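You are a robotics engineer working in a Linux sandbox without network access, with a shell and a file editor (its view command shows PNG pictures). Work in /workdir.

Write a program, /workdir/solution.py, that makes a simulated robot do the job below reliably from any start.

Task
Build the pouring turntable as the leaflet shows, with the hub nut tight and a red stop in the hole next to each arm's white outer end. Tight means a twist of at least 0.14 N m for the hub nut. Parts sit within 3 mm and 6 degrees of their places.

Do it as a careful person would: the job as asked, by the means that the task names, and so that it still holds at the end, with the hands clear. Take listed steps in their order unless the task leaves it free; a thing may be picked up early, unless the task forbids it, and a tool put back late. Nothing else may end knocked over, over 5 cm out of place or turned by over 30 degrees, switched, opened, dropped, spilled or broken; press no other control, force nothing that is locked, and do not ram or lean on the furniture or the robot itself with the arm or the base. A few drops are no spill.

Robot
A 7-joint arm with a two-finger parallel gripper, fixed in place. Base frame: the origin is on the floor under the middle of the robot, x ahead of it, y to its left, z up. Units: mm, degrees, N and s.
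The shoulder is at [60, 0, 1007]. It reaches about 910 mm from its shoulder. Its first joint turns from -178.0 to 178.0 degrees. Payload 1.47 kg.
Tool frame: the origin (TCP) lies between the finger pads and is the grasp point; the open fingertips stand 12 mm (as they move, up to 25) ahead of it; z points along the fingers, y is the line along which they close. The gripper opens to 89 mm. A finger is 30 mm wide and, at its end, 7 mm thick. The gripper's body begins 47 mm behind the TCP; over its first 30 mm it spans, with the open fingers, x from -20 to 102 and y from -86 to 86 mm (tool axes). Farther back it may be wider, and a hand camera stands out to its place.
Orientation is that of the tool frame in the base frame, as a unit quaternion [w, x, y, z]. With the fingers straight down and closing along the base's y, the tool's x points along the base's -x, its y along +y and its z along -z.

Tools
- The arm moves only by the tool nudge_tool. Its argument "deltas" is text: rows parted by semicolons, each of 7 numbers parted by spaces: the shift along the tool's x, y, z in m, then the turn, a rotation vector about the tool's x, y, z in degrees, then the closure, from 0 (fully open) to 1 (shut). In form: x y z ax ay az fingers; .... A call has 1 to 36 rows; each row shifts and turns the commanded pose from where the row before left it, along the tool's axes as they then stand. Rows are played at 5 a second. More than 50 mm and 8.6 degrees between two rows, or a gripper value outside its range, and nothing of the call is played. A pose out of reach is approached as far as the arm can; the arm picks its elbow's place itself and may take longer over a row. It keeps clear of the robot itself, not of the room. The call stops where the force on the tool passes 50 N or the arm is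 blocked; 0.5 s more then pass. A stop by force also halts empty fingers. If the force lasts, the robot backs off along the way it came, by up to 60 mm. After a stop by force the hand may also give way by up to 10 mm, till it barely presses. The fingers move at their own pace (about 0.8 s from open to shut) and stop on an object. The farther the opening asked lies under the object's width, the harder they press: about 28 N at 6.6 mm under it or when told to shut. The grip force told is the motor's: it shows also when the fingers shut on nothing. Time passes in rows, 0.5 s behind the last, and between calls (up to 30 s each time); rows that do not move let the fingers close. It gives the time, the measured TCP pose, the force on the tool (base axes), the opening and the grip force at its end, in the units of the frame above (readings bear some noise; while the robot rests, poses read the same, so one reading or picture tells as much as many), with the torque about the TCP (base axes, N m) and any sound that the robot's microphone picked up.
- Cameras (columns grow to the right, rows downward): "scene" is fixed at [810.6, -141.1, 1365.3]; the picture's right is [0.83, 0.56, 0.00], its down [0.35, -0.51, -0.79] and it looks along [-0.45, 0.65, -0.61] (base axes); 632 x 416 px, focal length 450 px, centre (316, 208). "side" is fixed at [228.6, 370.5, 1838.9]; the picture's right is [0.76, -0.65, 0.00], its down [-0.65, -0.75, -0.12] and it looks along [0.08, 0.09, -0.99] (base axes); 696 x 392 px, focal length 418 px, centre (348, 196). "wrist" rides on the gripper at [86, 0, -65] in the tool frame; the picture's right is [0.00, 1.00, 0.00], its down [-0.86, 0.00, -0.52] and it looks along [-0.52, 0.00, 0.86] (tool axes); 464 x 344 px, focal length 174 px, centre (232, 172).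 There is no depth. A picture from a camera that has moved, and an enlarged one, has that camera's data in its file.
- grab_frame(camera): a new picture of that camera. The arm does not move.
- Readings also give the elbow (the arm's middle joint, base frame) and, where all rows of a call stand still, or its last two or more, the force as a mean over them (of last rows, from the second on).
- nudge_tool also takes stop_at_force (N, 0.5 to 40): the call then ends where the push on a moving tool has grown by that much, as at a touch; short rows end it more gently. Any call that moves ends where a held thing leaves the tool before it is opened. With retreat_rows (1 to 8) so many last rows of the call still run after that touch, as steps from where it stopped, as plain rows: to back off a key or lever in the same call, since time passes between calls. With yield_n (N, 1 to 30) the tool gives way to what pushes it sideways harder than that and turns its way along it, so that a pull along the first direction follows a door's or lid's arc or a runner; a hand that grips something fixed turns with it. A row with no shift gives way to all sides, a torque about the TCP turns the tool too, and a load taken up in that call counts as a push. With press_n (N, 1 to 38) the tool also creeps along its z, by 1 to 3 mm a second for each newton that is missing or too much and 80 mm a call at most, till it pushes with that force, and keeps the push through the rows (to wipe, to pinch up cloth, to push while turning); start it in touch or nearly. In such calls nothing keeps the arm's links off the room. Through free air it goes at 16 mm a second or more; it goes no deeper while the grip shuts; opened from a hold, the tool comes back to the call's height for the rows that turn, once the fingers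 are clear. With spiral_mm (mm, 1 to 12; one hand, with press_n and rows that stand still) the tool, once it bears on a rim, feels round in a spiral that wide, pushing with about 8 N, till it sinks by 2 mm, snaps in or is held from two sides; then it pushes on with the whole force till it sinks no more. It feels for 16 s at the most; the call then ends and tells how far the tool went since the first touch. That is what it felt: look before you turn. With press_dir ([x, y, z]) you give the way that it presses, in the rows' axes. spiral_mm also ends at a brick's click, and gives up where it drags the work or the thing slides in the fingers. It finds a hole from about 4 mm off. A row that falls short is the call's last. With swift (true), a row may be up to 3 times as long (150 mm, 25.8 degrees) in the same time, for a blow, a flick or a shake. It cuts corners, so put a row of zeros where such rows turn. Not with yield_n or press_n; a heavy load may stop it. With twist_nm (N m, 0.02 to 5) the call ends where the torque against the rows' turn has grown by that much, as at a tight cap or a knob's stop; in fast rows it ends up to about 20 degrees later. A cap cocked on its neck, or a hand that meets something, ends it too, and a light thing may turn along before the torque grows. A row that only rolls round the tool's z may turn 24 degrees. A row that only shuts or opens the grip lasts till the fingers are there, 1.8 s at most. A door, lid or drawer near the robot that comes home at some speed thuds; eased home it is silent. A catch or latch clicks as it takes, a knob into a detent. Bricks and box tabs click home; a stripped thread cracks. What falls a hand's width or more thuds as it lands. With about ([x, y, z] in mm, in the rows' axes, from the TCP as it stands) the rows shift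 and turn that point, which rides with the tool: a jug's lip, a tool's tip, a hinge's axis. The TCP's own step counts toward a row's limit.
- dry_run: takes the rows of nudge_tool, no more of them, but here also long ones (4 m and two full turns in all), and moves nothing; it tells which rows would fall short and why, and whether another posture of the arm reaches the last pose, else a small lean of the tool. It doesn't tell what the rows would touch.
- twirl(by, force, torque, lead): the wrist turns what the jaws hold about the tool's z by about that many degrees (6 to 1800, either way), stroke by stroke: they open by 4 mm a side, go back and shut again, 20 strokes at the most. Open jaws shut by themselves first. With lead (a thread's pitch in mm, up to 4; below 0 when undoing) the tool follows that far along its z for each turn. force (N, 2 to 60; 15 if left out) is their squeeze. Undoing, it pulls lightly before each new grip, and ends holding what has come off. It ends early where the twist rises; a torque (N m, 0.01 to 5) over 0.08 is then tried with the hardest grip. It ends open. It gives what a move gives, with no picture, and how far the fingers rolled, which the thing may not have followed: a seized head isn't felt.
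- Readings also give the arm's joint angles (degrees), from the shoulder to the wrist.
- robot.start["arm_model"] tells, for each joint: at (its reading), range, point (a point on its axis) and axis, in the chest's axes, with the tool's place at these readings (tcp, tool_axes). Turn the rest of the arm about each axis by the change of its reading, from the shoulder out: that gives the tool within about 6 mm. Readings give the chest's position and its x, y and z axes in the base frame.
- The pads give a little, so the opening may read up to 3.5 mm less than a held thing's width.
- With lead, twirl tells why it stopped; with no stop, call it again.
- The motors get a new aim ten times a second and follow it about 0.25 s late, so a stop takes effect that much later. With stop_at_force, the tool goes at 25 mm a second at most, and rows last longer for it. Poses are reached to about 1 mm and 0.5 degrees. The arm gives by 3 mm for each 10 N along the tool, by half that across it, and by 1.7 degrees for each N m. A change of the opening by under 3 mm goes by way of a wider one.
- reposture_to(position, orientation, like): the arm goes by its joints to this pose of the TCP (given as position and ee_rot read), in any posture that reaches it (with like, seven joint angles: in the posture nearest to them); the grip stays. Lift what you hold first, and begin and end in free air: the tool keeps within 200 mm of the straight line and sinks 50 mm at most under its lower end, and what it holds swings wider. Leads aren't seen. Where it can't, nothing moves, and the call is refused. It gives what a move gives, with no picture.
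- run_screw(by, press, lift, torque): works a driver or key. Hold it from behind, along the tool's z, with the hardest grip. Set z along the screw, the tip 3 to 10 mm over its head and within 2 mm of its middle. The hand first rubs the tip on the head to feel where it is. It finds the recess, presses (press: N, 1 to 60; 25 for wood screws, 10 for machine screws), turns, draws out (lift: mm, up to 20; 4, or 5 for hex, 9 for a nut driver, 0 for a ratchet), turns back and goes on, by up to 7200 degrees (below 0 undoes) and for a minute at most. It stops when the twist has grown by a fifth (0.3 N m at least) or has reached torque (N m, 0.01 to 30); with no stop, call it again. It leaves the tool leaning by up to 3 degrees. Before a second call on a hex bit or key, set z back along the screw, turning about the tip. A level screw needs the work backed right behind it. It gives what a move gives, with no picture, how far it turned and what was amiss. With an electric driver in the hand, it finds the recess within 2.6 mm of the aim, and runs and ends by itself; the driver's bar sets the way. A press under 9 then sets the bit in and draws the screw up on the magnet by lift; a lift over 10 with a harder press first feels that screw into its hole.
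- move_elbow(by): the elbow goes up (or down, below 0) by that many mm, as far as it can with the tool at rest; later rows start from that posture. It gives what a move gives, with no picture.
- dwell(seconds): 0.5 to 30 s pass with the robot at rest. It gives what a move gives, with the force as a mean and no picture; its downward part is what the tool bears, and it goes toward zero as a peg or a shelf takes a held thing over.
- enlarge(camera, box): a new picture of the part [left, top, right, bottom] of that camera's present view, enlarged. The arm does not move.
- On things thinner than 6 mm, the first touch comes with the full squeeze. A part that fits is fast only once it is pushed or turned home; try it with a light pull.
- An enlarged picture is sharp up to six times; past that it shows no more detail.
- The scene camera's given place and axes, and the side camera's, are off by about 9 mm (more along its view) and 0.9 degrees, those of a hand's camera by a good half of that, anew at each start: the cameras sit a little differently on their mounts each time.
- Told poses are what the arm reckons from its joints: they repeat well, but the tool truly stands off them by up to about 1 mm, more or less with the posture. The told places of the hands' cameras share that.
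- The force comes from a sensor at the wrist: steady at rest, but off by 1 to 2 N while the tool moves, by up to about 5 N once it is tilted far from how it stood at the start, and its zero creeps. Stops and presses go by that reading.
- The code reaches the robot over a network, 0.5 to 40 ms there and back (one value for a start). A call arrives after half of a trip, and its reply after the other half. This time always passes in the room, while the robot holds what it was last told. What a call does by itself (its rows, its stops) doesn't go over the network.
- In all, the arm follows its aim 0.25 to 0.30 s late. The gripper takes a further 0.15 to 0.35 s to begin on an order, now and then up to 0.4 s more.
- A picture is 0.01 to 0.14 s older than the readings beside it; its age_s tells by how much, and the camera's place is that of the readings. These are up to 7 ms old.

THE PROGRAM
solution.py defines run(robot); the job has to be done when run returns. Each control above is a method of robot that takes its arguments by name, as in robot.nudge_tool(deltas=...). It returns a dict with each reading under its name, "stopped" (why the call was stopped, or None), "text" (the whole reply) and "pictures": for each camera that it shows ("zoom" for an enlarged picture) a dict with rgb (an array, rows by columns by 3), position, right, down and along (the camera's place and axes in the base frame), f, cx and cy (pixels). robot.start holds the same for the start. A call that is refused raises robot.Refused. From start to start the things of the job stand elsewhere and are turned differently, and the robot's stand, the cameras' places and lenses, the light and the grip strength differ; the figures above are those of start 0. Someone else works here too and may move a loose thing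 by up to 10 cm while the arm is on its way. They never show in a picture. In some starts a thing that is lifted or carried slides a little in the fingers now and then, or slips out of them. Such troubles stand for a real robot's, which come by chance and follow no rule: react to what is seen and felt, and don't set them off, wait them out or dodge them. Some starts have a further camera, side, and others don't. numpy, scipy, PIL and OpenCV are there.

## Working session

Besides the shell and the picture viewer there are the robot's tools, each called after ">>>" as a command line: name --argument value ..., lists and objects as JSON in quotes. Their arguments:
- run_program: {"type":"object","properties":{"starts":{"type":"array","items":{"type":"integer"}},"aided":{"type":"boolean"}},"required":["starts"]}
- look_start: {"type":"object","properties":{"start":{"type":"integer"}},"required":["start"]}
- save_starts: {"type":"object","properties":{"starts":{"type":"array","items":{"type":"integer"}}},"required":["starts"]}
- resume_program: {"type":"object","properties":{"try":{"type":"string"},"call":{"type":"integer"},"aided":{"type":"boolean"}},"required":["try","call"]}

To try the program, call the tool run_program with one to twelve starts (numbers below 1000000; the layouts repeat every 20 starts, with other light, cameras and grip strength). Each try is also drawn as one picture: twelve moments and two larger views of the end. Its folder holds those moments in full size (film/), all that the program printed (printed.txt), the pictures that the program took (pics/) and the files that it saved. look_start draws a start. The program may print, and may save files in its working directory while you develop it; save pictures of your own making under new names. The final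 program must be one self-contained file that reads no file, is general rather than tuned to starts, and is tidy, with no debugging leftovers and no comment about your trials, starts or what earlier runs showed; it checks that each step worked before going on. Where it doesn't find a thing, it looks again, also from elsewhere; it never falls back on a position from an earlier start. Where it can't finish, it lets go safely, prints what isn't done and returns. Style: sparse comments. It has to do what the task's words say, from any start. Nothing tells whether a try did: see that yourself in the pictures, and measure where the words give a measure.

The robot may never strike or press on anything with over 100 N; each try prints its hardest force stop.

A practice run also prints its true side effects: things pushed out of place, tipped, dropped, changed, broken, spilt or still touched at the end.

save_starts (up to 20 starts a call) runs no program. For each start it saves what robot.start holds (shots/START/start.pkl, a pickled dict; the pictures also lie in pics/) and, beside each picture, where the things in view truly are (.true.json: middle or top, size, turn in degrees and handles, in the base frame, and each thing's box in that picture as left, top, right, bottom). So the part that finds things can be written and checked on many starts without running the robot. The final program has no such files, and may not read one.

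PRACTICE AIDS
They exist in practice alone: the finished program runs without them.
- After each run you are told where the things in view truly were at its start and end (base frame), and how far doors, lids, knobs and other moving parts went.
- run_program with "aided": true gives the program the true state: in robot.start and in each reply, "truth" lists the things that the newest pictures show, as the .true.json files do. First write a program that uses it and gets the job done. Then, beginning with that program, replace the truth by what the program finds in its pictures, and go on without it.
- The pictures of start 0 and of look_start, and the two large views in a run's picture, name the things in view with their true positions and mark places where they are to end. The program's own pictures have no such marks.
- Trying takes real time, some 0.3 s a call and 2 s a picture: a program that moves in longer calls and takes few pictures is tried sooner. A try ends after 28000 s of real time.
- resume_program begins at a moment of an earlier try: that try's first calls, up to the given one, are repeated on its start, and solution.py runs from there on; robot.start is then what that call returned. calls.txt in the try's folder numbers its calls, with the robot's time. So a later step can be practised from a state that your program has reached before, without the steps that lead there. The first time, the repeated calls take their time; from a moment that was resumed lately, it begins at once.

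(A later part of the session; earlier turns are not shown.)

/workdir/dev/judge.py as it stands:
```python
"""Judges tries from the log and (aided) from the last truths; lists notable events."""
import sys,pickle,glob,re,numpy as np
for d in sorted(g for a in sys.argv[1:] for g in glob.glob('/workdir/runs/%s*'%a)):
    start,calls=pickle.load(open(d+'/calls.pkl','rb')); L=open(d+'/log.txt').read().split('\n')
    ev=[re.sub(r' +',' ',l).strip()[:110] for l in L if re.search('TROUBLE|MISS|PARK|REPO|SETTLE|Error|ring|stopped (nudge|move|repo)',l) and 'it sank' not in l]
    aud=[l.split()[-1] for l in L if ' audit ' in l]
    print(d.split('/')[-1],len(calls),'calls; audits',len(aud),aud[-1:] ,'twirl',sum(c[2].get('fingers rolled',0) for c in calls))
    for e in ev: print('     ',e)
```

```bash
cd /workdir/dev; wc -l p*.py spy.py; python3 judge.py 013
```

```text
  101 p0_head.py
  166 p1_arm.py
  109 p2_view.py
  177 p3_fit.py
  296 p4_parts.py
  221 p5_scene.py
  366 p6_job.py
   11 prep.py
   65 spy.py
 1512 total
013_start0 390 calls; audits 3 ['xxxxxxxxxxxxxx....'] twirl 2152.0
      59 74 ring 5 0.25
      360 646 TROUBLE there is no grasp on the stop
      366 651 TROUBLE there is no grasp on the stop
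      372 657 TROUBLE there is no grasp on the stop
      378 662 TROUBLE there is no grasp on the stop
      384 668 TROUBLE there is no grasp on the stop
      390 673 TROUBLE there is no grasp on the stop
013_start10 408 calls; audits 3 ['xxxxxxxxxxxxxx....'] twirl 2124.0
      285 533 stopped nudge_tool stopped in row 12: the held thing left the tool; the commanded pose is now the meas
      285 533 TROUBLE a move was cut short: stopped in row 12: the held thing left the tool; the commanded pose is n
      388 660 TROUBLE there is no grasp on the stop
      393 668 TROUBLE there is no grasp on the stop
      398 676 TROUBLE there is no grasp on the stop
      403 684 TROUBLE there is no grasp on the stop
      408 692 TROUBLE there is no grasp on the stop
013_start3 236 calls; audits 2 ['xxxxxxxx..........'] twirl 0
      58 75 ring 0 9.00
      177 238 MISS
      197 265 TROUBLE the hub nut has moved
      206 274 TROUBLE the hub nut has moved
      213 282 TROUBLE the hub nut has moved
      220 289 TROUBLE the hub nut has moved
      228 298 TROUBLE the hub nut has moved
      236 306 TROUBLE the hub nut has moved
013_start4 373 calls; audits 3 ['xxxxxxxxxxxxxx....'] twirl 2167.0
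      130 166 TROUBLE the fingers met something by the ball
      155 197 TROUBLE there is no grasp on the ball
      160 203 TROUBLE the ball is no longer there
      164 207 TROUBLE there is no grasp on the ball
      347 630 TROUBLE the stop has moved
      373 662 TROUBLE the stop has moved
013_start5 456 calls; audits 4 ['xxxxxxxxxxxxxx....'] twirl 2152.0
      59 74 ring 0 9.00
      64 84 ring 41 0.63
      123 161 TROUBLE the ball is no longer there
      127 166 TROUBLE the ball is no longer there
      156 196 TROUBLE the ball is no longer there
      405 683 TROUBLE the stop is no longer there
      430 703 TROUBLE the stop is no longer there
      456 723 TROUBLE the stop is no longer there
013_start6 253 calls; audits 3 ['xxxxxxxx..........'] twirl 0
      61 76 ring 0 9.00
      84 110 ring 0 9.00
      205 270 TROUBLE the hub nut is no longer there
      253 313 TROUBLE no loose hub nut was found
013_start7 223 calls; audits 1 ['xxxxxxxx..........'] twirl 0
      189 247 TROUBLE the hub nut has moved
      196 255 TROUBLE the hub nut has moved
      203 263 TROUBLE the hub nut has moved
      210 271 TROUBLE the hub nut has moved
      217 279 TROUBLE the hub nut has moved
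      223 286 TROUBLE the hub nut has moved
013_start9 402 calls; audits 3 ['xxxxxxxxxxxxxx....'] twirl 2126.0
      402 689 TROUBLE no loose stop was found
```

```bash
cd /workdir/dev; cat p0_head.py p1_arm.py p2_view.py
```

```text
"""Builds the pouring turntable, guided by the wrist camera. Units: mm, degrees, N."""
from functools import cached_property
from itertools import product

import cv2
import numpy as np
from scipy.ndimage import gaussian_filter1d
from scipy.spatial import cKDTree
from scipy.spatial.transform import Rotation

X, Y, Z = np.eye(3)


class Trouble(Exception):
    """A step did not work out."""


def norm(v):
    return np.linalg.norm(v, axis=-1)


def unit(v):
    return v / np.maximum(norm(v), 1e-9)[..., None]


def dot(a, b):
    return (a * b).sum(-1)


def rot(degrees):
    return cv2.Rodrigues(np.radians(np.asarray(degrees, float)))[0]


def rotvec(R):
    return Rotation.from_matrix(R).as_rotvec(degrees=True)


def heading(v):
    return np.degrees(np.arctan2(v[..., 1], v[..., 0]))


def level(yaw):
    return rot(yaw * Z)[:, 0]


def wrap(angle, period=360):
    return (angle + period / 2) % period - period / 2


def between(a, b):
    return np.degrees(np.arctan2(norm(np.cross(a, b)), dot(a, b)))


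def swing(a, b):
    """The shortest turn that takes direction a to b."""
    axis = np.cross(a, b)
    if norm(axis) < 1e-9:
        axis = np.cross(a, X if abs(a[0]) < 0.9 else Y)
    return rot(unit(axis) * between(a, b))


class Pose:
    """A place and an orientation, or an array of them."""

    def __init__(self, p, R=np.eye(3)):
        self.p, self.R = np.array(p, float), R

    @staticmethod
    def stack(poses):
        return Pose([pose.p for pose in poses], np.array([pose.R for pose in poses]))

    def __getitem__(self, index):
        return Pose(self.p[index], self.R[index])

    def __matmul__(self, other):
        return Pose(self.p + dot(self.R, other.p[..., None, :]), self.R @ other.R)

    def __call__(self, points):
        return points @ self.R.swapaxes(-1, -2) + (self.p if self.p.ndim == 1 else self.p[..., None, :])

    def __add__(self, shift):
        return Pose(self.p + shift, self.R)

    @property
    def inv(self):
        back = self.R.swapaxes(-1, -2)
        return Pose(-dot(back, self.p[..., None, :]), back)

    @property
    def axis(self):
        return self.R[..., 2]


def turned_about(point, R):
    return Pose(point - R @ point, R)


def alike(a, b, distance, angle):
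    return norm(a.p - b.p) < distance and norm(rotvec(a.R.T @ b.R)) < angle


# ---------------------------------------------------------------- the arm

SHOULDER = np.array([60.0, 0.0, 1007.0])
UPPER_ARM, FOREARM, FOREARM_BEND, WRIST_SIDE, WRIST_BACK = 297.7, 351.2, 12.75, 76.0, 247.0
STRETCH = 641.0
MAX_OPENING = 89.0
SHORT = "out of reach"
CAMERA = Pose([86.3, 0.0, -64.8], np.array([[0, -0.856, -0.517], [1, 0, 0], [0, -0.517, 0.856]]))


def bearing(p):
    return heading(p - SHOULDER)


def tool_turn(yaw, tilt=0.0):
    """Fingers down with the camera towards yaw, then tilted to point that way."""
    return rot(yaw * Z) @ rot(-tilt * Y) @ np.diag([1.0, -1.0, -1.0])


def fingertip(opening):
    return np.sqrt(55 ** 2 - (opening / 2 - 9) ** 2) - 30.0


def hand_boxes(opening):
    """The hand as boxes (low corner, high corner) in the tool frame, with y mirrored."""
    w, tip = opening / 2, fingertip(opening)
    return np.array([
        [[-15.5, w, tip - 11], [15.5, w + 7, tip]],
        [[-15.5, w, tip - 38], [15.5, w + 13, tip - 11]],
        [[-19, max(0, w - 10), -47], [19, w + 18, tip - 38]],
        [[-8, w, -47], [8, w + 32, tip - 44]],
        [[-8, w, -80], [8, w + 52, tip - 58]],
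        [[-30, 0, -100], [30, 54, -47]],
        [[-58, 0, -125], [-30, 20, -82]],
        [[73, 0, -104], [113, 22, -67]],
        [[-40, 0, -290], [75, 54, -100]]])


def posture(tool):
    """Shoulder-to-wrist distance and the last three joint angles, with the elbow up."""
    z, back = tool.axis, tool.p - WRIST_BACK * tool.axis - SHOULDER
    fore = unit(back)
    for _ in range(5):
        side = unit(fore - dot(fore, z)[..., None] * z)
        wrist = back - WRIST_SIDE * side
        reach, out = norm(wrist), unit(wrist * [1, 1, 0])
        bend = np.arccos(np.clip((FOREARM ** 2 + reach ** 2 - UPPER_ARM ** 2) / (2 * FOREARM * reach), -1, 1))
        pitch = (np.arcsin(wrist[..., 2] / reach) - bend - np.radians(FOREARM_BEND))[..., None]
        fore = np.cos(pitch) * out + np.sin(pitch) * Z
    under = np.sin(pitch) * out - np.cos(pitch) * Z
    roll = np.degrees(np.arctan2(dot(z, np.cross(fore, under)), dot(z, under)))
    return reach, roll, between(fore, z), -heading((side[..., None] * tool.R).sum(-2))


def strain(tool):
    """0 for an easy pose, 1 and more for one that the arm should not be asked for."""
    reach, roll, bend, twist = posture(tool)
    return np.max([0 * reach, (reach - STRETCH + 20) / 20, (abs(roll) - 60) / 45, (30 - bend) / 15,
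                   (bend - 120) / 35, (abs(twist) - 120) / 50], 0)


def pulled_in(tool):
    for _ in range(4):
        excess = posture(tool)[0] - STRETCH
        if excess > 0:
            tool = tool + -(excess + 0.5) * level(bearing(tool.p))
    return tool


def line(start, goal, step=45.0):
    turn = rotvec(start.R.T @ goal.R)
    n = int(max(norm(goal.p - start.p) / step, norm(turn) / 8)) + 1
    return [Pose(start.p + (goal.p - start.p) * t, start.R @ rot(turn * t)) for t in np.arange(1, n + 1) / n]


class Arm:
    """Moves the tool; every move is reckoned from the measured pose."""

    def __init__(self, robot):
        self.robot, self.closure = robot, 0.0
        self.read(robot.start)

    def read(self, reply):
        w, x, y, z = reply["ee_rot"]
        self.tool = Pose(reply["position"], Rotation.from_quat([x, y, z, w]).as_matrix())
        self.force = np.array(reply["contact_force"], float)
        self.opening, self.joints = reply["opening"], reply["joint angles"]
        return reply

    def play(self, poses, rest=0, **options):
        """Plays one row for each pose and tells why that was cut short, if it was."""
        poses = [self.tool, *poses]
        poses += poses[-1:] * rest
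        steps = [a.inv @ b for a, b in zip(poses, poses[1:])]
        rows = [" ".join("%.6f" % v for v in (*step.p / 1000, *rotvec(step.R), self.closure)) for step in steps]
        for k in range(0, len(rows), 36):
            reply = self.read(self.robot.nudge_tool(deltas=";".join(rows[k:k + 36]), **options))
            if reply["stopped"] or SHORT in reply["text"]:
                return reply["stopped"] or SHORT
        return None

    def move(self, goal, step=45.0, rest=1, **options):
        return self.play(line(self.tool, goal, step), rest, **options)

    def sweep(self, start, goal):
        """Rows from start to goal that turn the hand the way its last joint allows."""
        def parts(pose):
            yaw = heading((swing(pose.axis, -Z) @ pose.R)[:, 0])
            return rotvec(tool_turn(yaw).T @ pose.R), wrap(yaw - bearing(pose.p))

        (lean0, yaw0), (lean1, yaw1) = parts(start), parts(goal)
        yaw0 = wrap(yaw0 + self.joints[6]) - self.joints[6]
        twist = posture(goal)[3]
        yaw1 = wrap(yaw1 + twist) - twist
        for n in range(1, 80):
            poses = [start]
            for t in np.arange(1, n) / n:
                p = start.p + (goal.p - start.p) * t
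                yaw = bearing(p) + yaw0 + (yaw1 - yaw0) * t
                poses.append(pulled_in(Pose(p, tool_turn(yaw) @ rot(lean0 + (lean1 - lean0) * t))))
            poses.append(goal)
            steps = [a.inv @ b for a, b in zip(poses, poses[1:])]
            if abs(yaw1 - yaw0) < 20 * n and all(norm(s.p) < 49 and norm(rotvec(s.R)) < 8.5 for s in steps):
                return poses[1:]
        raise Trouble("no way to a pose")

    def keep_posture(self, height):
        """Brings the elbow back up; if it drifts aside, the first joint runs into its end."""
        if abs(self.joints[2]) > 15:
            self.read(self.robot.move_elbow(by=200))
            note("elbow", np.array(self.joints))
        if abs(self.joints[2]) > 100:
            self.move(pulled_in(self.tool + max(0, height + 90 - self.tool.p[2]) * Z))
            x, y, z, w = Rotation.from_matrix(self.tool.R).as_quat()
            like = [bearing(self.tool.p), 20, 0, 80, 0, 70, posture(self.tool)[3]]
            self.read(self.robot.reposture_to(position=self.tool.p.tolist(), orientation=[w, x, y, z],
                                              like=[float(angle) for angle in like]))
            note("REPOSTURE", np.array(self.joints))

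    def travel(self, goal, height):
        """Up to height, across, and down to goal."""
        def raised(pose):
            return pulled_in(pose + max(0, height - pose.p[2]) * Z)

        for _ in range(3):
            self.keep_posture(height)
            up, over = raised(self.tool), raised(goal)
            poses = line(self.tool, up) if norm(up.p - self.tool.p) > 0.01 else []
            poses += self.sweep(up, over)
            if norm(goal.p - over.p) > 0.01:
                poses += line(over, goal)
            stopped = self.play(poses, rest=2)
            if not stopped and not alike(self.tool, goal, 2.5, 1.2):
                stopped = self.move(goal, rest=2)
            if stopped != SHORT:
                break
        return stopped

    def set_opening(self, opening):
        self.closure = float(np.clip(1 - opening / MAX_OPENING, 0, 1))

    def grip(self, opening):
        self.set_opening(opening)
        self.play([], rest=2)


# ---------------------------------------------------------------- pictures

class Camera:
    """The wrist camera, with what has been learnt of its mount and colour cast."""

    def __init__(self, robot, arm):
        self.robot, self.arm = robot, arm
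        self.mount, self.gain = Pose([0, 0, 0]), np.ones(3, np.float32)
        first = robot.start["pictures"]["wrist"]
        self.f, self.size = first["f"], np.array(first["rgb"].shape[1::-1], float)

    def take(self, target=None, radius=0.0):
        """A picture; with a target, enlarged to so many mm round it."""
        if target is None:
            return View(self, self.robot.grab_frame(camera="wrist")["pictures"]["wrist"])
        q = (self.arm.tool @ CAMERA @ self.mount).inv(target)
        q[2] = max(q[2], 1.0)
        half = self.size / 2 * np.clip(2 * self.f * radius * norm(q) / q[2] ** 2 / self.size[1], 1 / 6, 1)
        mid = np.clip(self.size / 2 + self.f * q[:2] / q[2], half, self.size - half)
        box = [int(round(v)) for v in (*(mid - half), *(mid + half))]
        return View(self, self.robot.enlarge(camera="wrist", box=box)["pictures"]["zoom"])


class View:
    def __init__(self, camera, picture):
        self.camera, self.opening, self.reading = camera, camera.arm.opening, camera.arm.tool
        self.rgb = picture["rgb"].astype(np.float32)
        u, _, vt = np.linalg.svd(np.column_stack([picture[k] for k in ("right", "down", "along")]))
        self.told = Pose(picture["position"], u @ vt)
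        self.tool = self.told @ CAMERA.inv
        self.f, self.centre = picture["f"], np.array([picture["cx"], picture["cy"]]) - 0.5

    @property
    def pose(self):
        return self.told @ self.camera.mount

    def pixels(self, points):
        q = self.pose.inv(points)
        return self.centre + self.f * q[..., :2] / np.maximum(q[..., 2:], 1.0)

    def at_height(self, points, z):
        """Where the lines of sight through points meet the height z."""
        eye = self.pose.p
        return eye + (points - eye) * (z - eye[2]) / (points[..., 2:] - eye[2])

    def margin(self, uv):
        return np.minimum(uv, np.array(self.rgb.shape[1::-1]) - 1 - uv).min(-1)

    def sample(self, uv):
        uv = uv.astype(np.float32)
        return cv2.remap(self.rgb, uv[..., 0], uv[..., 1], cv2.INTER_LINEAR,
                         borderMode=cv2.BORDER_REPLICATE) * self.camera.gain

    def command(self, tool):
        """What to ask of the arm so that the tool, as this picture reckons it, comes to a pose."""
        return Pose(self.reading.p + tool.p - self.tool.p, tool.R @ self.tool.R.T @ self.reading.R)

    def shows(self, points, front=()):
        """Which points lie in the picture, and neither behind a finger nor behind a part in front."""
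        eye, ends, uv = self.tool.inv(self.pose.p), self.tool.inv(points), self.pixels(points)
        seen = self.margin(uv) > 3
        for part in front:
            hull = cv2.convexHull(self.pixels(part.body).astype(np.float32))[:, 0]
            side = unit(np.roll(hull, -1, 0) - hull)
            seen &= ((uv[:, None] - hull) * side[:, ::-1] * [1, -1]).sum(2).max(1) > 4
        for side in ([1, 1, 1], [1, -1, 1]):
            for low, high in hand_boxes(self.opening)[:6]:
                t = (np.array([low - [1, 0.3, 1], high + 1])[:, None] - eye * side) / ((ends - eye) * side + 1e-9)
                seen &= t.min(0).max(1) > np.minimum(t.max(0).min(1), 1)
        return seen


def grid(frame, low, high, cell):
    """Points in the xy plane of a frame; x grows along the rows."""
    y, x = np.mgrid[low[1]:high[1]:cell, low[0]:high[0]:cell]
    return frame(np.stack([x, y, 0 * x], -1))


def colours_at(views, points):
    """Colours on a grid, blended from pictures that were taken from one place, and where they are known."""
    colours, weights = 0, 1e-6
    for view in views:
        uv = view.pixels(points)
        weight = view.margin(uv).clip(0, 30)[..., None] * view.f ** 3 / 1e6
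        colours, weights = colours + weight * view.sample(uv), weights + weight
    return (colours / weights).astype(np.float32), weights[..., 0] > 0.01


def hue_mask(colours, hue, spread, pale, deep):
    h, s, v = np.moveaxis(cv2.cvtColor(colours, cv2.COLOR_RGB2HSV), -1, 0)
    return (np.clip(2 - abs(wrap(h - hue)) / spread * 1.3, 0, 1) * np.clip(np.minimum(s - pale, deep - s) / 0.08, 0, 1)
            * (v > 18)).astype(np.float32)


def ring_mean(image, inner, outer, cell):
    n = int(outer / cell)
    r = np.hypot(*np.mgrid[-n:n + 1, -n:n + 1]) * cell
    kernel = ((r >= inner) & (r <= outer)).astype(np.float32)
    return cv2.filter2D(image, -1, kernel / kernel.sum())


def peaks(score, least, apart, most):
    score, found = score.astype(np.float32), []
    while score.max() > least and len(found) < most:
        found.append(np.unravel_index(score.argmax(), score.shape))
        cv2.circle(score, (int(found[-1][1]), int(found[-1][0])), int(apart), -9, -1)
    return found
```

```bash
cd /workdir/dev; cat p3_fit.py p4_parts.py
```

```text
# ---------------------------------------------------------------- outlines and their fit
# An outline is rows of (point, tangent, tone). The tone is the colour step that is expected from
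# the tangent's right to its left; zeros take any edge.

BLUR = 0.3  # pixels by which a whole outline may seem too wide
ANY, BRIGHT = np.zeros(3), unit(np.ones(3))
RED, YELLOW = unit(np.array([2.0, -1, -1])), unit(np.array([1.0, 0.3, -1.3]))


def circle(centre, radius, n, tone=ANY):
    a = np.arange(n) * 2 * np.pi / n
    out = np.column_stack([np.cos(a), np.sin(a), 0 * a])
    return np.hstack([centre + radius * out, np.cross(Z, out), np.tile(tone, (n, 1))])


def segment(a, b, n, tone=ANY):
    a, b = np.array(a, float), np.array(b, float)
    t = (np.arange(n)[:, None] + 0.5) / n
    return np.hstack([a + t * (b - a), np.tile([*unit(b - a), *tone], (n, 1))])


def moved(outline, pose):
    return np.hstack([pose(outline[:, :3]), outline[:, 3:6] @ pose.R.T, outline[:, 6:]])


def silhouette(profile, eye, tone):
    """The outer contour of a turned body; profile is (radius, z) from bottom to top."""
    radii, heights = np.array(profile, float).T
    corners = np.array([(0, heights[0]), *profile, (0, heights[-1])], float)
    normals = unit(np.diff(corners, axis=0)[:, ::-1] * [1, -1])
    rows = []
    for k, (r, z) in enumerate(profile):
        ring = circle(z * Z, r, int(min(12 + 4 * r, 120)), tone)
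        out, sight = np.cross(ring[:, 3:6], Z), eye - ring[:, :3]
        below, above = (((n[0] * out + n[1] * Z) * sight).sum(1) > 0 for n in normals[k:k + 2])
        ring[below, 3:6] *= -1
        rows.append(ring[below != above])
        nr, nz = normals[k + 1]
        cos = (r - nz * (eye[2] - z) / nr) / (np.hypot(*eye[:2]) + 1e-6) if nr > 0.1 else 2
        if abs(cos) < 1:
            for sign in (1, -1):
                out = level(heading(eye) + sign * np.degrees(np.arccos(cos)))
                a, b = (c[0] * out + c[1] * Z for c in corners[k + 1:k + 3][::sign])
                rows.append(segment(a, b, int(norm(np.cross(b - a, unit(eye - a))) / 1.2) + 1, tone))
    rows = np.vstack(rows)
    if len(profile) < 3:
        return rows
    ray = rows[:, None, :3] + np.arange(-36, 37, 1.5)[:, None] * unit(eye - rows[:, :3])[:, None]
    body = np.interp(ray[..., 2], heights + 1e-3 * np.arange(len(radii)), radii, left=0, right=0)
    return rows[(np.hypot(ray[..., 0], ray[..., 1]) > body - 0.2).all(1)]


def box_edges(low, high, eye, tone):
    """The edges of a box that face the eye; tone is that of its outer contour."""
    ends, rows = np.array([low, high], float), []
    for k in range(3):
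        i, j = (k + 1) % 3, (k + 2) % 3
        for m, n in np.ndindex(2, 2):
            a, b = ends.copy()
            a[i], a[j] = b[i], b[j] = ends[m, i], ends[n, j]
            faces = [(eye[i] - a[i]) * (m - 0.5) > 0, (eye[j] - a[j]) * (n - 0.5) > 0]
            if np.cross(b - a, ends.mean(0) - a) @ (eye - a) < 0:
                a, b = b, a
            if any(faces):
                rows.append(segment(a, b, int(norm(b - a) / 3), ANY if all(faces) else tone))
    return np.vstack(rows)


def edge_steps(view, outline, span):
    """The strength of the edge across each outline point, at offsets of up to span pixels."""
    uv = view.pixels(outline[:, :3])
    along = unit(view.pixels(outline[:, :3] + 0.1 * outline[:, 3:6]) - uv)
    across = along[:, ::-1] * [1, -1]
    offsets = np.arange(-round(span) - 2, round(span) + 2.1, 0.5)
    strip = uv[:, None] + offsets[:, None] * across[:, None]
    colours = sum(view.sample(strip + k * along[:, None]) for k in (-1.5, 0, 1.5)) / 3
    step = 2 * gaussian_filter1d(colours, 1.5, axis=1, order=1)
    tone = outline[:, None, 6:]
    return uv, across, offsets, np.where(tone.any(2), (step * tone).sum(2), np.linalg.norm(step, axis=2))


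def edge_score(kind, pose, view):
    outline = moved(kind.outline(pose.inv(view.pose.p))[::2], pose)
    return (edge_steps(view, outline, 2)[3].max(1).clip(0, 8) * view.shows(outline[:, :3])).sum()


def best_turn(kind, pose, views, turns):
    """The pose, turned about its axis so that its outline lies on the strongest edges."""
    poses = (pose @ Pose(0 * Z, rot(turn * Z)) for turn in turns)
    return max(poses, key=lambda pose: sum(edge_score(kind, pose, view) for view in views))


def find_edges(view, outline, span):
    """For each outline point the nearby edge: its pixel, its normal and a weight."""
    uv, across, offsets, step = edge_steps(view, outline, span)
    peak = (step >= np.roll(step, 1, 1)) & (step >= np.roll(step, -1, 1)) & (abs(offsets) <= span)
    k = np.argmax(peak * np.sqrt(step.clip(0)) * np.exp(-0.5 * (offsets / span) ** 2), 1).clip(1, len(offsets) - 2)
    a, b, c = (step[np.arange(len(k)), k + d] for d in (-1, 0, 1))
    offset = offsets[k] + (0.25 * (a - c) / np.minimum(a - 2 * b + c, -1e-6)).clip(-0.5, 0.5)
    weight = peak[np.arange(len(k)), k] * np.clip((b - 1.2) / 3, 0, 1)
    return uv + offset[:, None] * across, across, weight


def solve(misfit, x, weight, scale, slack):
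    """Robust least squares with a Gaussian prior; edge errors count as partly shared."""
    r, stiffness = misfit(x), 1 / np.square(slack)
    J = np.column_stack([(misfit(x + d) - r) / 0.01 for d in 0.01 * np.eye(len(x))])
    step = np.zeros(len(x))
    for _ in range(5):
        w = weight / (1 + ((r + J @ step) / scale) ** 2)
        w *= 300 / max(w.sum(), 30) / max(1.0, scale)
        step = -np.linalg.solve((J.T * w) @ J + np.diag(stiffness), (J.T * w) @ r + stiffness * x)
    return x + step


def fit(kind, guess, views, slack, axes=np.eye(3), spans=(4, 2.5, 1.5, 0.8, 0.5), front=()):
    """The pose near guess that matches the pictures, and the share of the outline that does.

    slack is how far the guess may be off, along and then about the axes; parts in front hide it."""
    pivot = guess(kind.middle)

    def pose_at(x):
        R = rot(axes @ x[3:6]) @ guess.R
        return Pose(pivot + axes @ x[:3] - R @ kind.middle, R)

    x, share = np.zeros(7), 0.0
    for span in spans:
        pose, found = pose_at(x), []
        for view in views:
            outline = kind.outline(pose.inv(view.pose.p))
            outline = outline[view.shows(pose(outline[:, :3]), front)]
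            pixels = max(2.0, span * view.f / max(norm(view.pose.p - pivot), 50))
            if len(outline) > 8:
                found.append((view, outline[:, :3], *find_edges(view, moved(outline, pose), pixels)))
        if not found:
            return guess, 0.0

        def misfit(x):
            at = pose_at(x)
            return np.concatenate([((v.pixels(at(p)) - uv) * n).sum(1) for v, p, uv, n, _ in found]) + x[6]

        weight = np.concatenate([f[-1] for f in found])
        x = solve(misfit, x, weight, pixels / 4, (*slack, BLUR))
        share = float((weight * (abs(misfit(x)) < max(0.7, pixels / 2.5))).sum() / max(len(weight), 40))
    return pose_at(x), share


def finger_edges(opening):
    w, tip = opening / 2, fingertip(opening)
    lines = [((13.3, w + 2, tip), (13.3, w + 5.5, tip), 8), ((-11, w, tip - 1.5), (11, w, tip - 1.5), 25),
             ((-14.4, w, tip - 28), (-14.4, w, tip - 5), 25), ((15, w + 7.25, tip - 1), (15, w + 7.25, tip - 8), 12)]
    left = [segment(b, a, n, -BRIGHT) for a, b, n in lines]
    return np.vstack(left + [segment(a * (1 - 2 * Y), b * (1 - 2 * Y), n, -BRIGHT) for a, b, n in lines])


def calibrate(camera, base_views, finger_views, base):
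    """Finds the camera's true mount, and the base, from views of the base's plate and of the fingers."""
    def place(x):
        camera.mount = Pose(x[3:6], rot(x[6:]))
        return ([circle(base + x[:3], PLATE_RADIUS, 120, BRIGHT)] * len(base_views)
                + [moved(finger_edges(view.opening), view.tool) for view in finger_views])

    x = np.zeros(9)
    for k, span in enumerate((16, 10, 6, 4, 4, 3, 3)):
        views = base_views + finger_views * (k > 3)
        found = [find_edges(view, outline, span) for view, outline in zip(views, place(x))]
        weight = np.concatenate([f[2] * (view.shows(outline[:, :3]) if view in base_views else 1)
                                 for view, outline, f in zip(views, place(x), found)])

        def misfit(x):
            return np.concatenate([((view.pixels(outline[:, :3]) - uv) * n).sum(1)
                                   for view, outline, (uv, n, _) in zip(views, place(x), found)])

        x = solve(misfit, x, weight, span / 4, [50, 50, 50, 8, 8, 8, 1, 1, 1])
    return base + x[:3], float((weight * (abs(misfit(x)) < 1.5)).sum() / max(weight.sum(), 80 * len(base_views)))


# ---------------------------------------------------------------- the parts
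# A part's origin is the middle of its underside. Heights on the spindle count from the base's plate.

PLATE_RADIUS, PLATE_HEIGHT, SPINDLE_TOP = 84.0, 20.0, 60.0
BOARD_LOW, BOARD_HIGH, BOARD_THICKNESS = np.array([-439.5, -189.7]), np.array([439.5, 149.8]), 11.0
CELL, RELEASE = 1.5, 7.0


def turned(profile, gap=3.5):
    """Points on a turned body whose profile is (radius, z) from bottom to top."""
    corners, rings = np.array([*profile, (0, profile[-1][1])], float), []
    for a, b in zip(corners, corners[1:]):
        for r, z in np.linspace(a, b, int(norm(b - a) / gap) + 1, endpoint=False):
            rings.append(circle(z * Z, r, int(2 * np.pi * r / gap) + 3)[:, :3])
    return np.vstack(rings)


def block(low, high, gap=3.5, top=True):
    """Points on the sides and the top of a box."""
    axes = [np.linspace(a, b, int((b - a) / gap) + 2) for a, b in zip(low, high)]
    points = np.stack(np.meshgrid(*axes), -1).reshape(-1, 3)
    return points[(points == high)[:, :2 + top].any(1) | (points == low)[:, :2].any(1)]


class Kind:
    """How a part looks, how the pads may lie on its patch (x, z), and how it goes home."""
    turns, least_score, least_share, slack = (0,), 0.5, 0.45, (6, 6, 0.05, 1, 1, 5)
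    tilts, shifts, leans, bite = (0, 10, 20, 30, 40), (0, -5, -10), (0,), 2
    rolls = seat_rolls = range(0, 360, 10)
    round, rises, drop, sink, touch = False, (0,), 0.0, 2.0, 3

    def mask(self, colours):
        return hue_mask(colours, *self.hue)

    def scores(self, colours):
        """How well the part, at each of its turns, matches a view from above."""
        mask, n = self.mask(colours), int(self.radius / CELL) + 6
        y, x = np.mgrid[-n:n + 1, -n:n + 1] * CELL
        if mask.max() < 0.5:
            return 0 * mask[None]
        scores = []
        for turn in self.turns:
            inside = self.covers(*np.moveaxis(np.stack([x, y, x], -1) @ rot(turn * Z), -1, 0)[:2]).astype(np.uint8)
            near, far = (cv2.dilate(inside, np.ones((3, 3), np.uint8), iterations=k) for k in (2, 4))
            kernel = inside / inside.sum() - 0.7 * (far - near) / (far - near).sum()
            scores.append(cv2.filter2D(mask, -1, kernel))
        return np.array(scores)

    def covers(self, x, y):
        return np.hypot(x, y) < self.radius

    def guesses(self, pose, views):
        return [pose]

    @cached_property
    def grip(self):
        return np.mean(self.patch, 0)[1] * Z

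    @cached_property
    def holds(self):
        """Poses of the tool on the part, before any roll, and their costs."""
        patch, tip = np.array([(x, 0, z) for x, z in self.patch]), fingertip(self.width)
        choices = np.array(list(product(self.tilts, self.shifts, (0, 1.5, 3, 4.5, 6, 7.5, 9, 12))))
        tools = Pose.stack([Pose(self.grip, tool_turn(0, tilt)) @ Pose([-shift, 0, depth - tip])
                            for tilt, shift, depth in choices])
        q = tools.inv(patch)
        cover = (np.minimum(15 - abs(q[..., 0]), tip - q[..., 2]) / self.bite).clip(0, 1).sum(1)
        cover /= cover.max()
        return tools[cover > 0.25], (2.5 * (1 - cover) ** 2 + 0.006 * abs(choices[:, 1]))[cover > 0.25]

    def turned_by(self, rolls):
        return Pose.stack([turned_about(self.grip, rot(roll * Z) @ rot(-lean * Y)) for roll in rolls for lean in self.leans])


class Base(Kind):
    name, middle = "base", 0 * Z
    body = turned([(92, -PLATE_HEIGHT), (92, 0), (6, 0), (6, 50), (4, 50), (4, SPINDLE_TOP)], 4.5)

    def outline(self, eye):
        return circle(0 * Z, PLATE_RADIUS, 120, BRIGHT)


class Cage(Kind):
    name, count, hue, turns = "cage", 1, (186, 25, 0.25, 2), range(0, 60, 5)
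    radius, seen_at, middle, width, entry, touch = 82, 8, 11 * Z, 32, 60, 9
    rings = [68 * level(a) for a in range(0, 360, 60)]
    patch = [(0, z) for z in np.arange(6, 16.1, 1)]
    body = np.vstack([turned([(16, 0), (16, 16)])] + [turned([(13.4, 0), (13.4, 11)]) + c for c in rings]
                     + [block((16, -4, 5), (55, 4, 5.5)) @ rot(a * Z) for a in range(0, 360, 60)])

    def covers(self, x, y):
        a = np.radians(wrap(np.degrees(np.arctan2(y, x)), 60))
        x, y = np.hypot(x, y) * [np.cos(a), np.sin(a)]
        return (np.hypot(x, y) < 16) | ((abs(y) < 4) & (x < 56)) | (abs(np.hypot(x - 68, y) - 11.5) < 3)

    def outline(self, eye):
        rows = [circle(16 * Z, 6.4, 30, -BRIGHT), circle(16 * Z, 16, 40)]
        for c in self.rings:
            rows += [moved(silhouette([(13.4, 0), (13.4, 11)], eye - c, -RED)[::2], Pose(c)), circle(c + 11 * Z, 10.1, 20)]
        return np.vstack(rows)


class Ball(Kind):
    name, count, least_share, round = "ball", 6, 0.3, True
    radius, seen_at, middle, width, entry, drop, sink = 9.5, 9.5, 9.5 * Z, 19, 6, 8.0, 0.0
    tilts, shifts, leans, bite, rises = (0,), (0, -4, 4, -7, 7, -9, 9), range(-24, 25, 8), 7, (0, 3, 6)
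    patch = [(0, 9.5)]
    slack = (4, 4, 0.05, 0.01, 0.01, 0.01)
    body = turned([(9.5 * np.sin(a), 9.5 - 9.5 * np.cos(a)) for a in np.linspace(0.1, 3, 9)])

    def scores(self, colours):
        """A ball is grey, with a glint that outshines its rim all round."""
        light = cv2.GaussianBlur(np.log(colours.mean(2) + 15), (0, 0), 1.1)
        rim = np.max([np.roll(light, np.round(4.7 * level(a)[:2]).astype(int), (0, 1)) for a in range(0, 360, 30)], 0)
        tinted = ring_mean(hue_mask(colours, 0, 999, 0.2, 2), 0, 7, CELL)
        return (0.2 + 2 * (light - rim) - tinted)[None]

    def outline(self, eye):
        sight = eye - self.middle
        sine = self.radius / norm(sight)
        rim = circle(self.radius * sine * Z, self.radius * np.sqrt(1 - sine ** 2), 48)
        return moved(rim, Pose(self.middle, swing(Z, unit(sight))))

    def in_ring(self, centre, views):
        """A ball in one of the cage's rings hides the far side of that ring."""
        rim = np.vstack([circle(centre + z * Z, r, 72)[:, :3] for r, z in ((12.4, 11), (11.6, 11), (10.8, 11), (10.1, 9.5))])
        ball, teal = centre + self.middle - rim, []
        for view in views:
            sight = unit(view.pose.p - rim)
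            behind = rim[(norm(np.cross(sight, ball)) < 8.6) & (dot(sight, ball) > 0) & view.shows(rim)]
            if len(behind):
                teal += list(CAGE.mask(view.sample(view.pixels(behind)[None]))[0])
        if not teal or 0.2 < np.mean(teal) < 0.8: note("  ring", len(teal), float(np.mean(teal or [9])))
        return len(teal) > 3 and bool(np.mean(teal) < 0.45)


class Platter(Kind):
    name, count, hue = "platter", 1, (39, 9, 0.18, 0.6)
    radius, seen_at, middle, width, entry, touch = 95, 6, 8 * Z, 32, 41, 9
    seat_rolls = range(0, 360, 90)
    pins = [r * level(a) for a in range(0, 360, 90) for r in (44, 74)]
    patch = [(0, z) for z in np.arange(10, 30.1, 2)]
    body = np.vstack([turned([(95, 0), (95, 8)], 6), turned([(16, 8), (16, 30)])]
                     + [turned([(3, 8), (3, 19)]) + c for c in pins])

    def outline(self, eye):
        pins = [moved(silhouette([(3, 8), (3, 17.5)], eye - c, -unit(YELLOW + BRIGHT)), Pose(c)) for c in self.pins]
        return np.vstack([silhouette([(95, 0), (95, 8)], eye, YELLOW), circle(30 * Z, 6.35, 30, -BRIGHT),
                          circle(30 * Z, 16, 40), *pins])

    def guesses(self, pose, views):
        pose = fit(self, pose, views, (6, 6, 0.05, 0.1, 0.1, 0.01), spans=(6, 3, 1.5))[0]
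        turns = np.arange(0, 90, 1.0)
        posts = np.array([[rot(turn * Z) @ (c + z * Z) for c in self.pins for z in (10, 14, 18)] for turn in turns])
        wood = sum(self.mask(view.sample(view.pixels(pose(posts)))).mean(1) for view in views)
        dark = sum(np.log(view.sample(view.pixels(pose(posts))) + 10).mean((1, 2)) for view in views)
        return [pose @ Pose([0, 0, 0], rot(turns[gaussian_filter1d(wood + dark, 1, mode="wrap").argmin()] * Z))]


class Nut(Kind):
    name, count, hue, round = "hub nut", 1, (42, 14, 0.42, 2), True
    tilts, shifts, drop = (0,), (0,), 6.5
    radius, seen_at, middle, width, entry = 14.5, 15, 11.3 * Z, 30, 4
    patch = [(0, z) for z in np.arange(5.3, 17.4, 1)]
    slack = (6, 6, 5, 10, 10, 0.01)
    body = turned([(9, 0), (9, 5), (15, 5.3), (15, 17.3)])

    def outline(self, eye):
        return np.vstack([silhouette([(14.5, 5.3), (14.5, 17.3)], eye, YELLOW), circle(17.3 * Z, 14.5, 50),
                          circle(17.3 * Z, 4.2, 40)])


class Beam(Kind):
    """One of the turntable's arms; x points to its white end."""
    name, count, hue, turns = "arm", 4, (21, 9, 0.24, 0.66), range(0, 180, 6)
    rolls, seat_rolls = (0, 180), (0,)
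    tilts, shifts = (0, 8, 16, 24, 32, -8, -16), (0, -10, 10, -25, 25, -45, 45)
    radius, seen_at, middle, width, entry, sink, touch = 54, 10, 7 * Z, 24, 11, 1.0, 4
    holes = [(-39, 3.3), (-9, 3.3), (17, 4.3), (40, 4.3)]
    patch = [(x, z) for x in np.arange(-50, 51, 4) for z in (1, 4, 7, 10, 13)]
    grip = np.array([-18.0, 0, 7])
    slack = (6, 6, 4, 3, 5, 5)
    body = block((-52, -12, 0), (52, 12, 14))

    def covers(self, x, y):
        return (abs(x) < 49) & (abs(y) < 12)

    def outline(self, eye):
        edges = box_edges((-52, -12, 0), (52, 12, 14), eye, ANY)
        return np.vstack([edges, segment((46.5, 12, 14), (46.5, -12, 14), 16, BRIGHT)]
                         + [circle(np.array([x, 0, 14]), r, 20, -BRIGHT) for x, r in self.holes])

    def guesses(self, pose, views):
        return [pose @ Pose([3, 0, 0]), pose @ Pose([-3, 0, 0], rot(180 * Z))]


class Stop(Kind):
    name, count, hue, round = "stop", 4, (1, 11, 0.45, 2), True
    tilts, shifts = range(-60, 61, 10), (0, -5, 5, -10, 10)
    radius, seen_at, middle, width, entry, drop, sink = 8, 18, 23 * Z, 16, 10, 2.0, 0.0
    profile = [(2.5, 0), (4, 2.5), (4, 12), (8, 12), (8, 32.5), (6.5, 34)]
    patch = [(0, z) for z in np.arange(12, 32.1, 2)]
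    slack = (4, 4, 4, 12, 12, 12)
    body = turned(profile, 2.5)

    def outline(self, eye):
        top = circle(34 * Z, 6.5, 20)
        return np.vstack([silhouette(self.profile, eye, RED), top[:20 * int(eye[2] > 60)]])

    def guesses(self, pose, views):
        """The best matches of a standing, a leaning and a lying stop."""
        pin, head = turned([(2, 1), (2, 10)], 2.5), turned([(6.5, 13), (6.5, 33)], 4.5)
        best = []
        for tilt, height in ((0, 23.5), (50, 18), (90, 8)):
            middle = views[0].at_height(pose(self.seen_at * Z), pose.p[2] + height)
            turns = [rot(yaw * Z) @ rot(tilt * Y) for yaw in range(0, 360 if tilt else 1, 15)]
            poses = [Pose(middle - R @ self.middle, R) for R in turns]
            red = sum(self.mask(view.sample(view.pixels(np.array([p(points) for p in poses])))).mean(1)
                      for view in views for points in (pin, head, head))
            best += [poses[k] for k in np.argsort(-red)[:2]]
        return best


class Holder(Kind):
    name, count, hue, turns, least_score = "holder", 4, (37, 9, 0.18, 0.55), range(0, 90, 15), 0.65
    radius, seen_at, middle = 19, 12, 7 * Z
    slack = (6, 6, 0.5, 0.1, 0.1, 5)
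    body = block((-13, -13, 0), (13, 13, 14))

    def covers(self, x, y):
        return (np.maximum(abs(x), abs(y)) < 13) & (np.hypot(x, y) > 8)

    def outline(self, eye):
        return box_edges((-13, -13, 0), (13, 13, 14), eye, YELLOW)


CAGE, BALL, PLATTER, NUT, BEAM, STOP, HOLDER = KINDS = Cage(), Ball(), Platter(), Nut(), Beam(), Stop(), Holder()


class Part:
    def __init__(self, kind, pose, share=1.0):
        if kind.round:
            pose = Pose(pose.p, swing(Z, pose.axis) @ rot(heading(pose.axis) * Z))
        self.kind, self.pose, self.share = kind, pose, share

    @property
    def middle(self):
        return self.pose(self.kind.middle)

    @property
    def body(self):
        return self.pose(self.kind.body)


class Seat(Part):
    """Where a part belongs on its parent; the root is the cage or the platter that it turns with."""

    def __init__(self, kind, parent, offset):
        self.kind, self.parent, self.offset, self.filled = kind, parent, offset, False
        self.root = parent.root if parent and parent.parent else self

    @property
    def pose(self):
        return self.parent.pose @ self.offset if self.parent else self.offset

    @property
    def goal(self):
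        """Where the part is let go."""
        return self.pose + self.kind.drop * Z


class Deck(Platter):
    """The platter with the arms that are on it."""

    def __init__(self, arms):
        self.arms = arms

    def outline(self, eye):
        rows = super().outline(eye)
        for arm in self.arms:
            rows = rows[~BEAM.covers(*arm.inv(rows[:, :3]).T[:2]) & (norm(rows[:, :2]) > 20)]
        return np.vstack([rows] + [moved(BEAM.outline(arm.inv(eye)), arm) for arm in self.arms])


class Board(Kind):
    """The board under the base; its frame has the origin below the spindle and y towards the leaflet."""
    middle = 0 * Z

    def outline(self, eye):
        edges = box_edges((*BOARD_LOW, -BOARD_THICKNESS), (*BOARD_HIGH, 0), eye, -BRIGHT)
        return edges[edges[:, 6:].any(1)][::2]


BOARD, BASE = Board(), Base()
```

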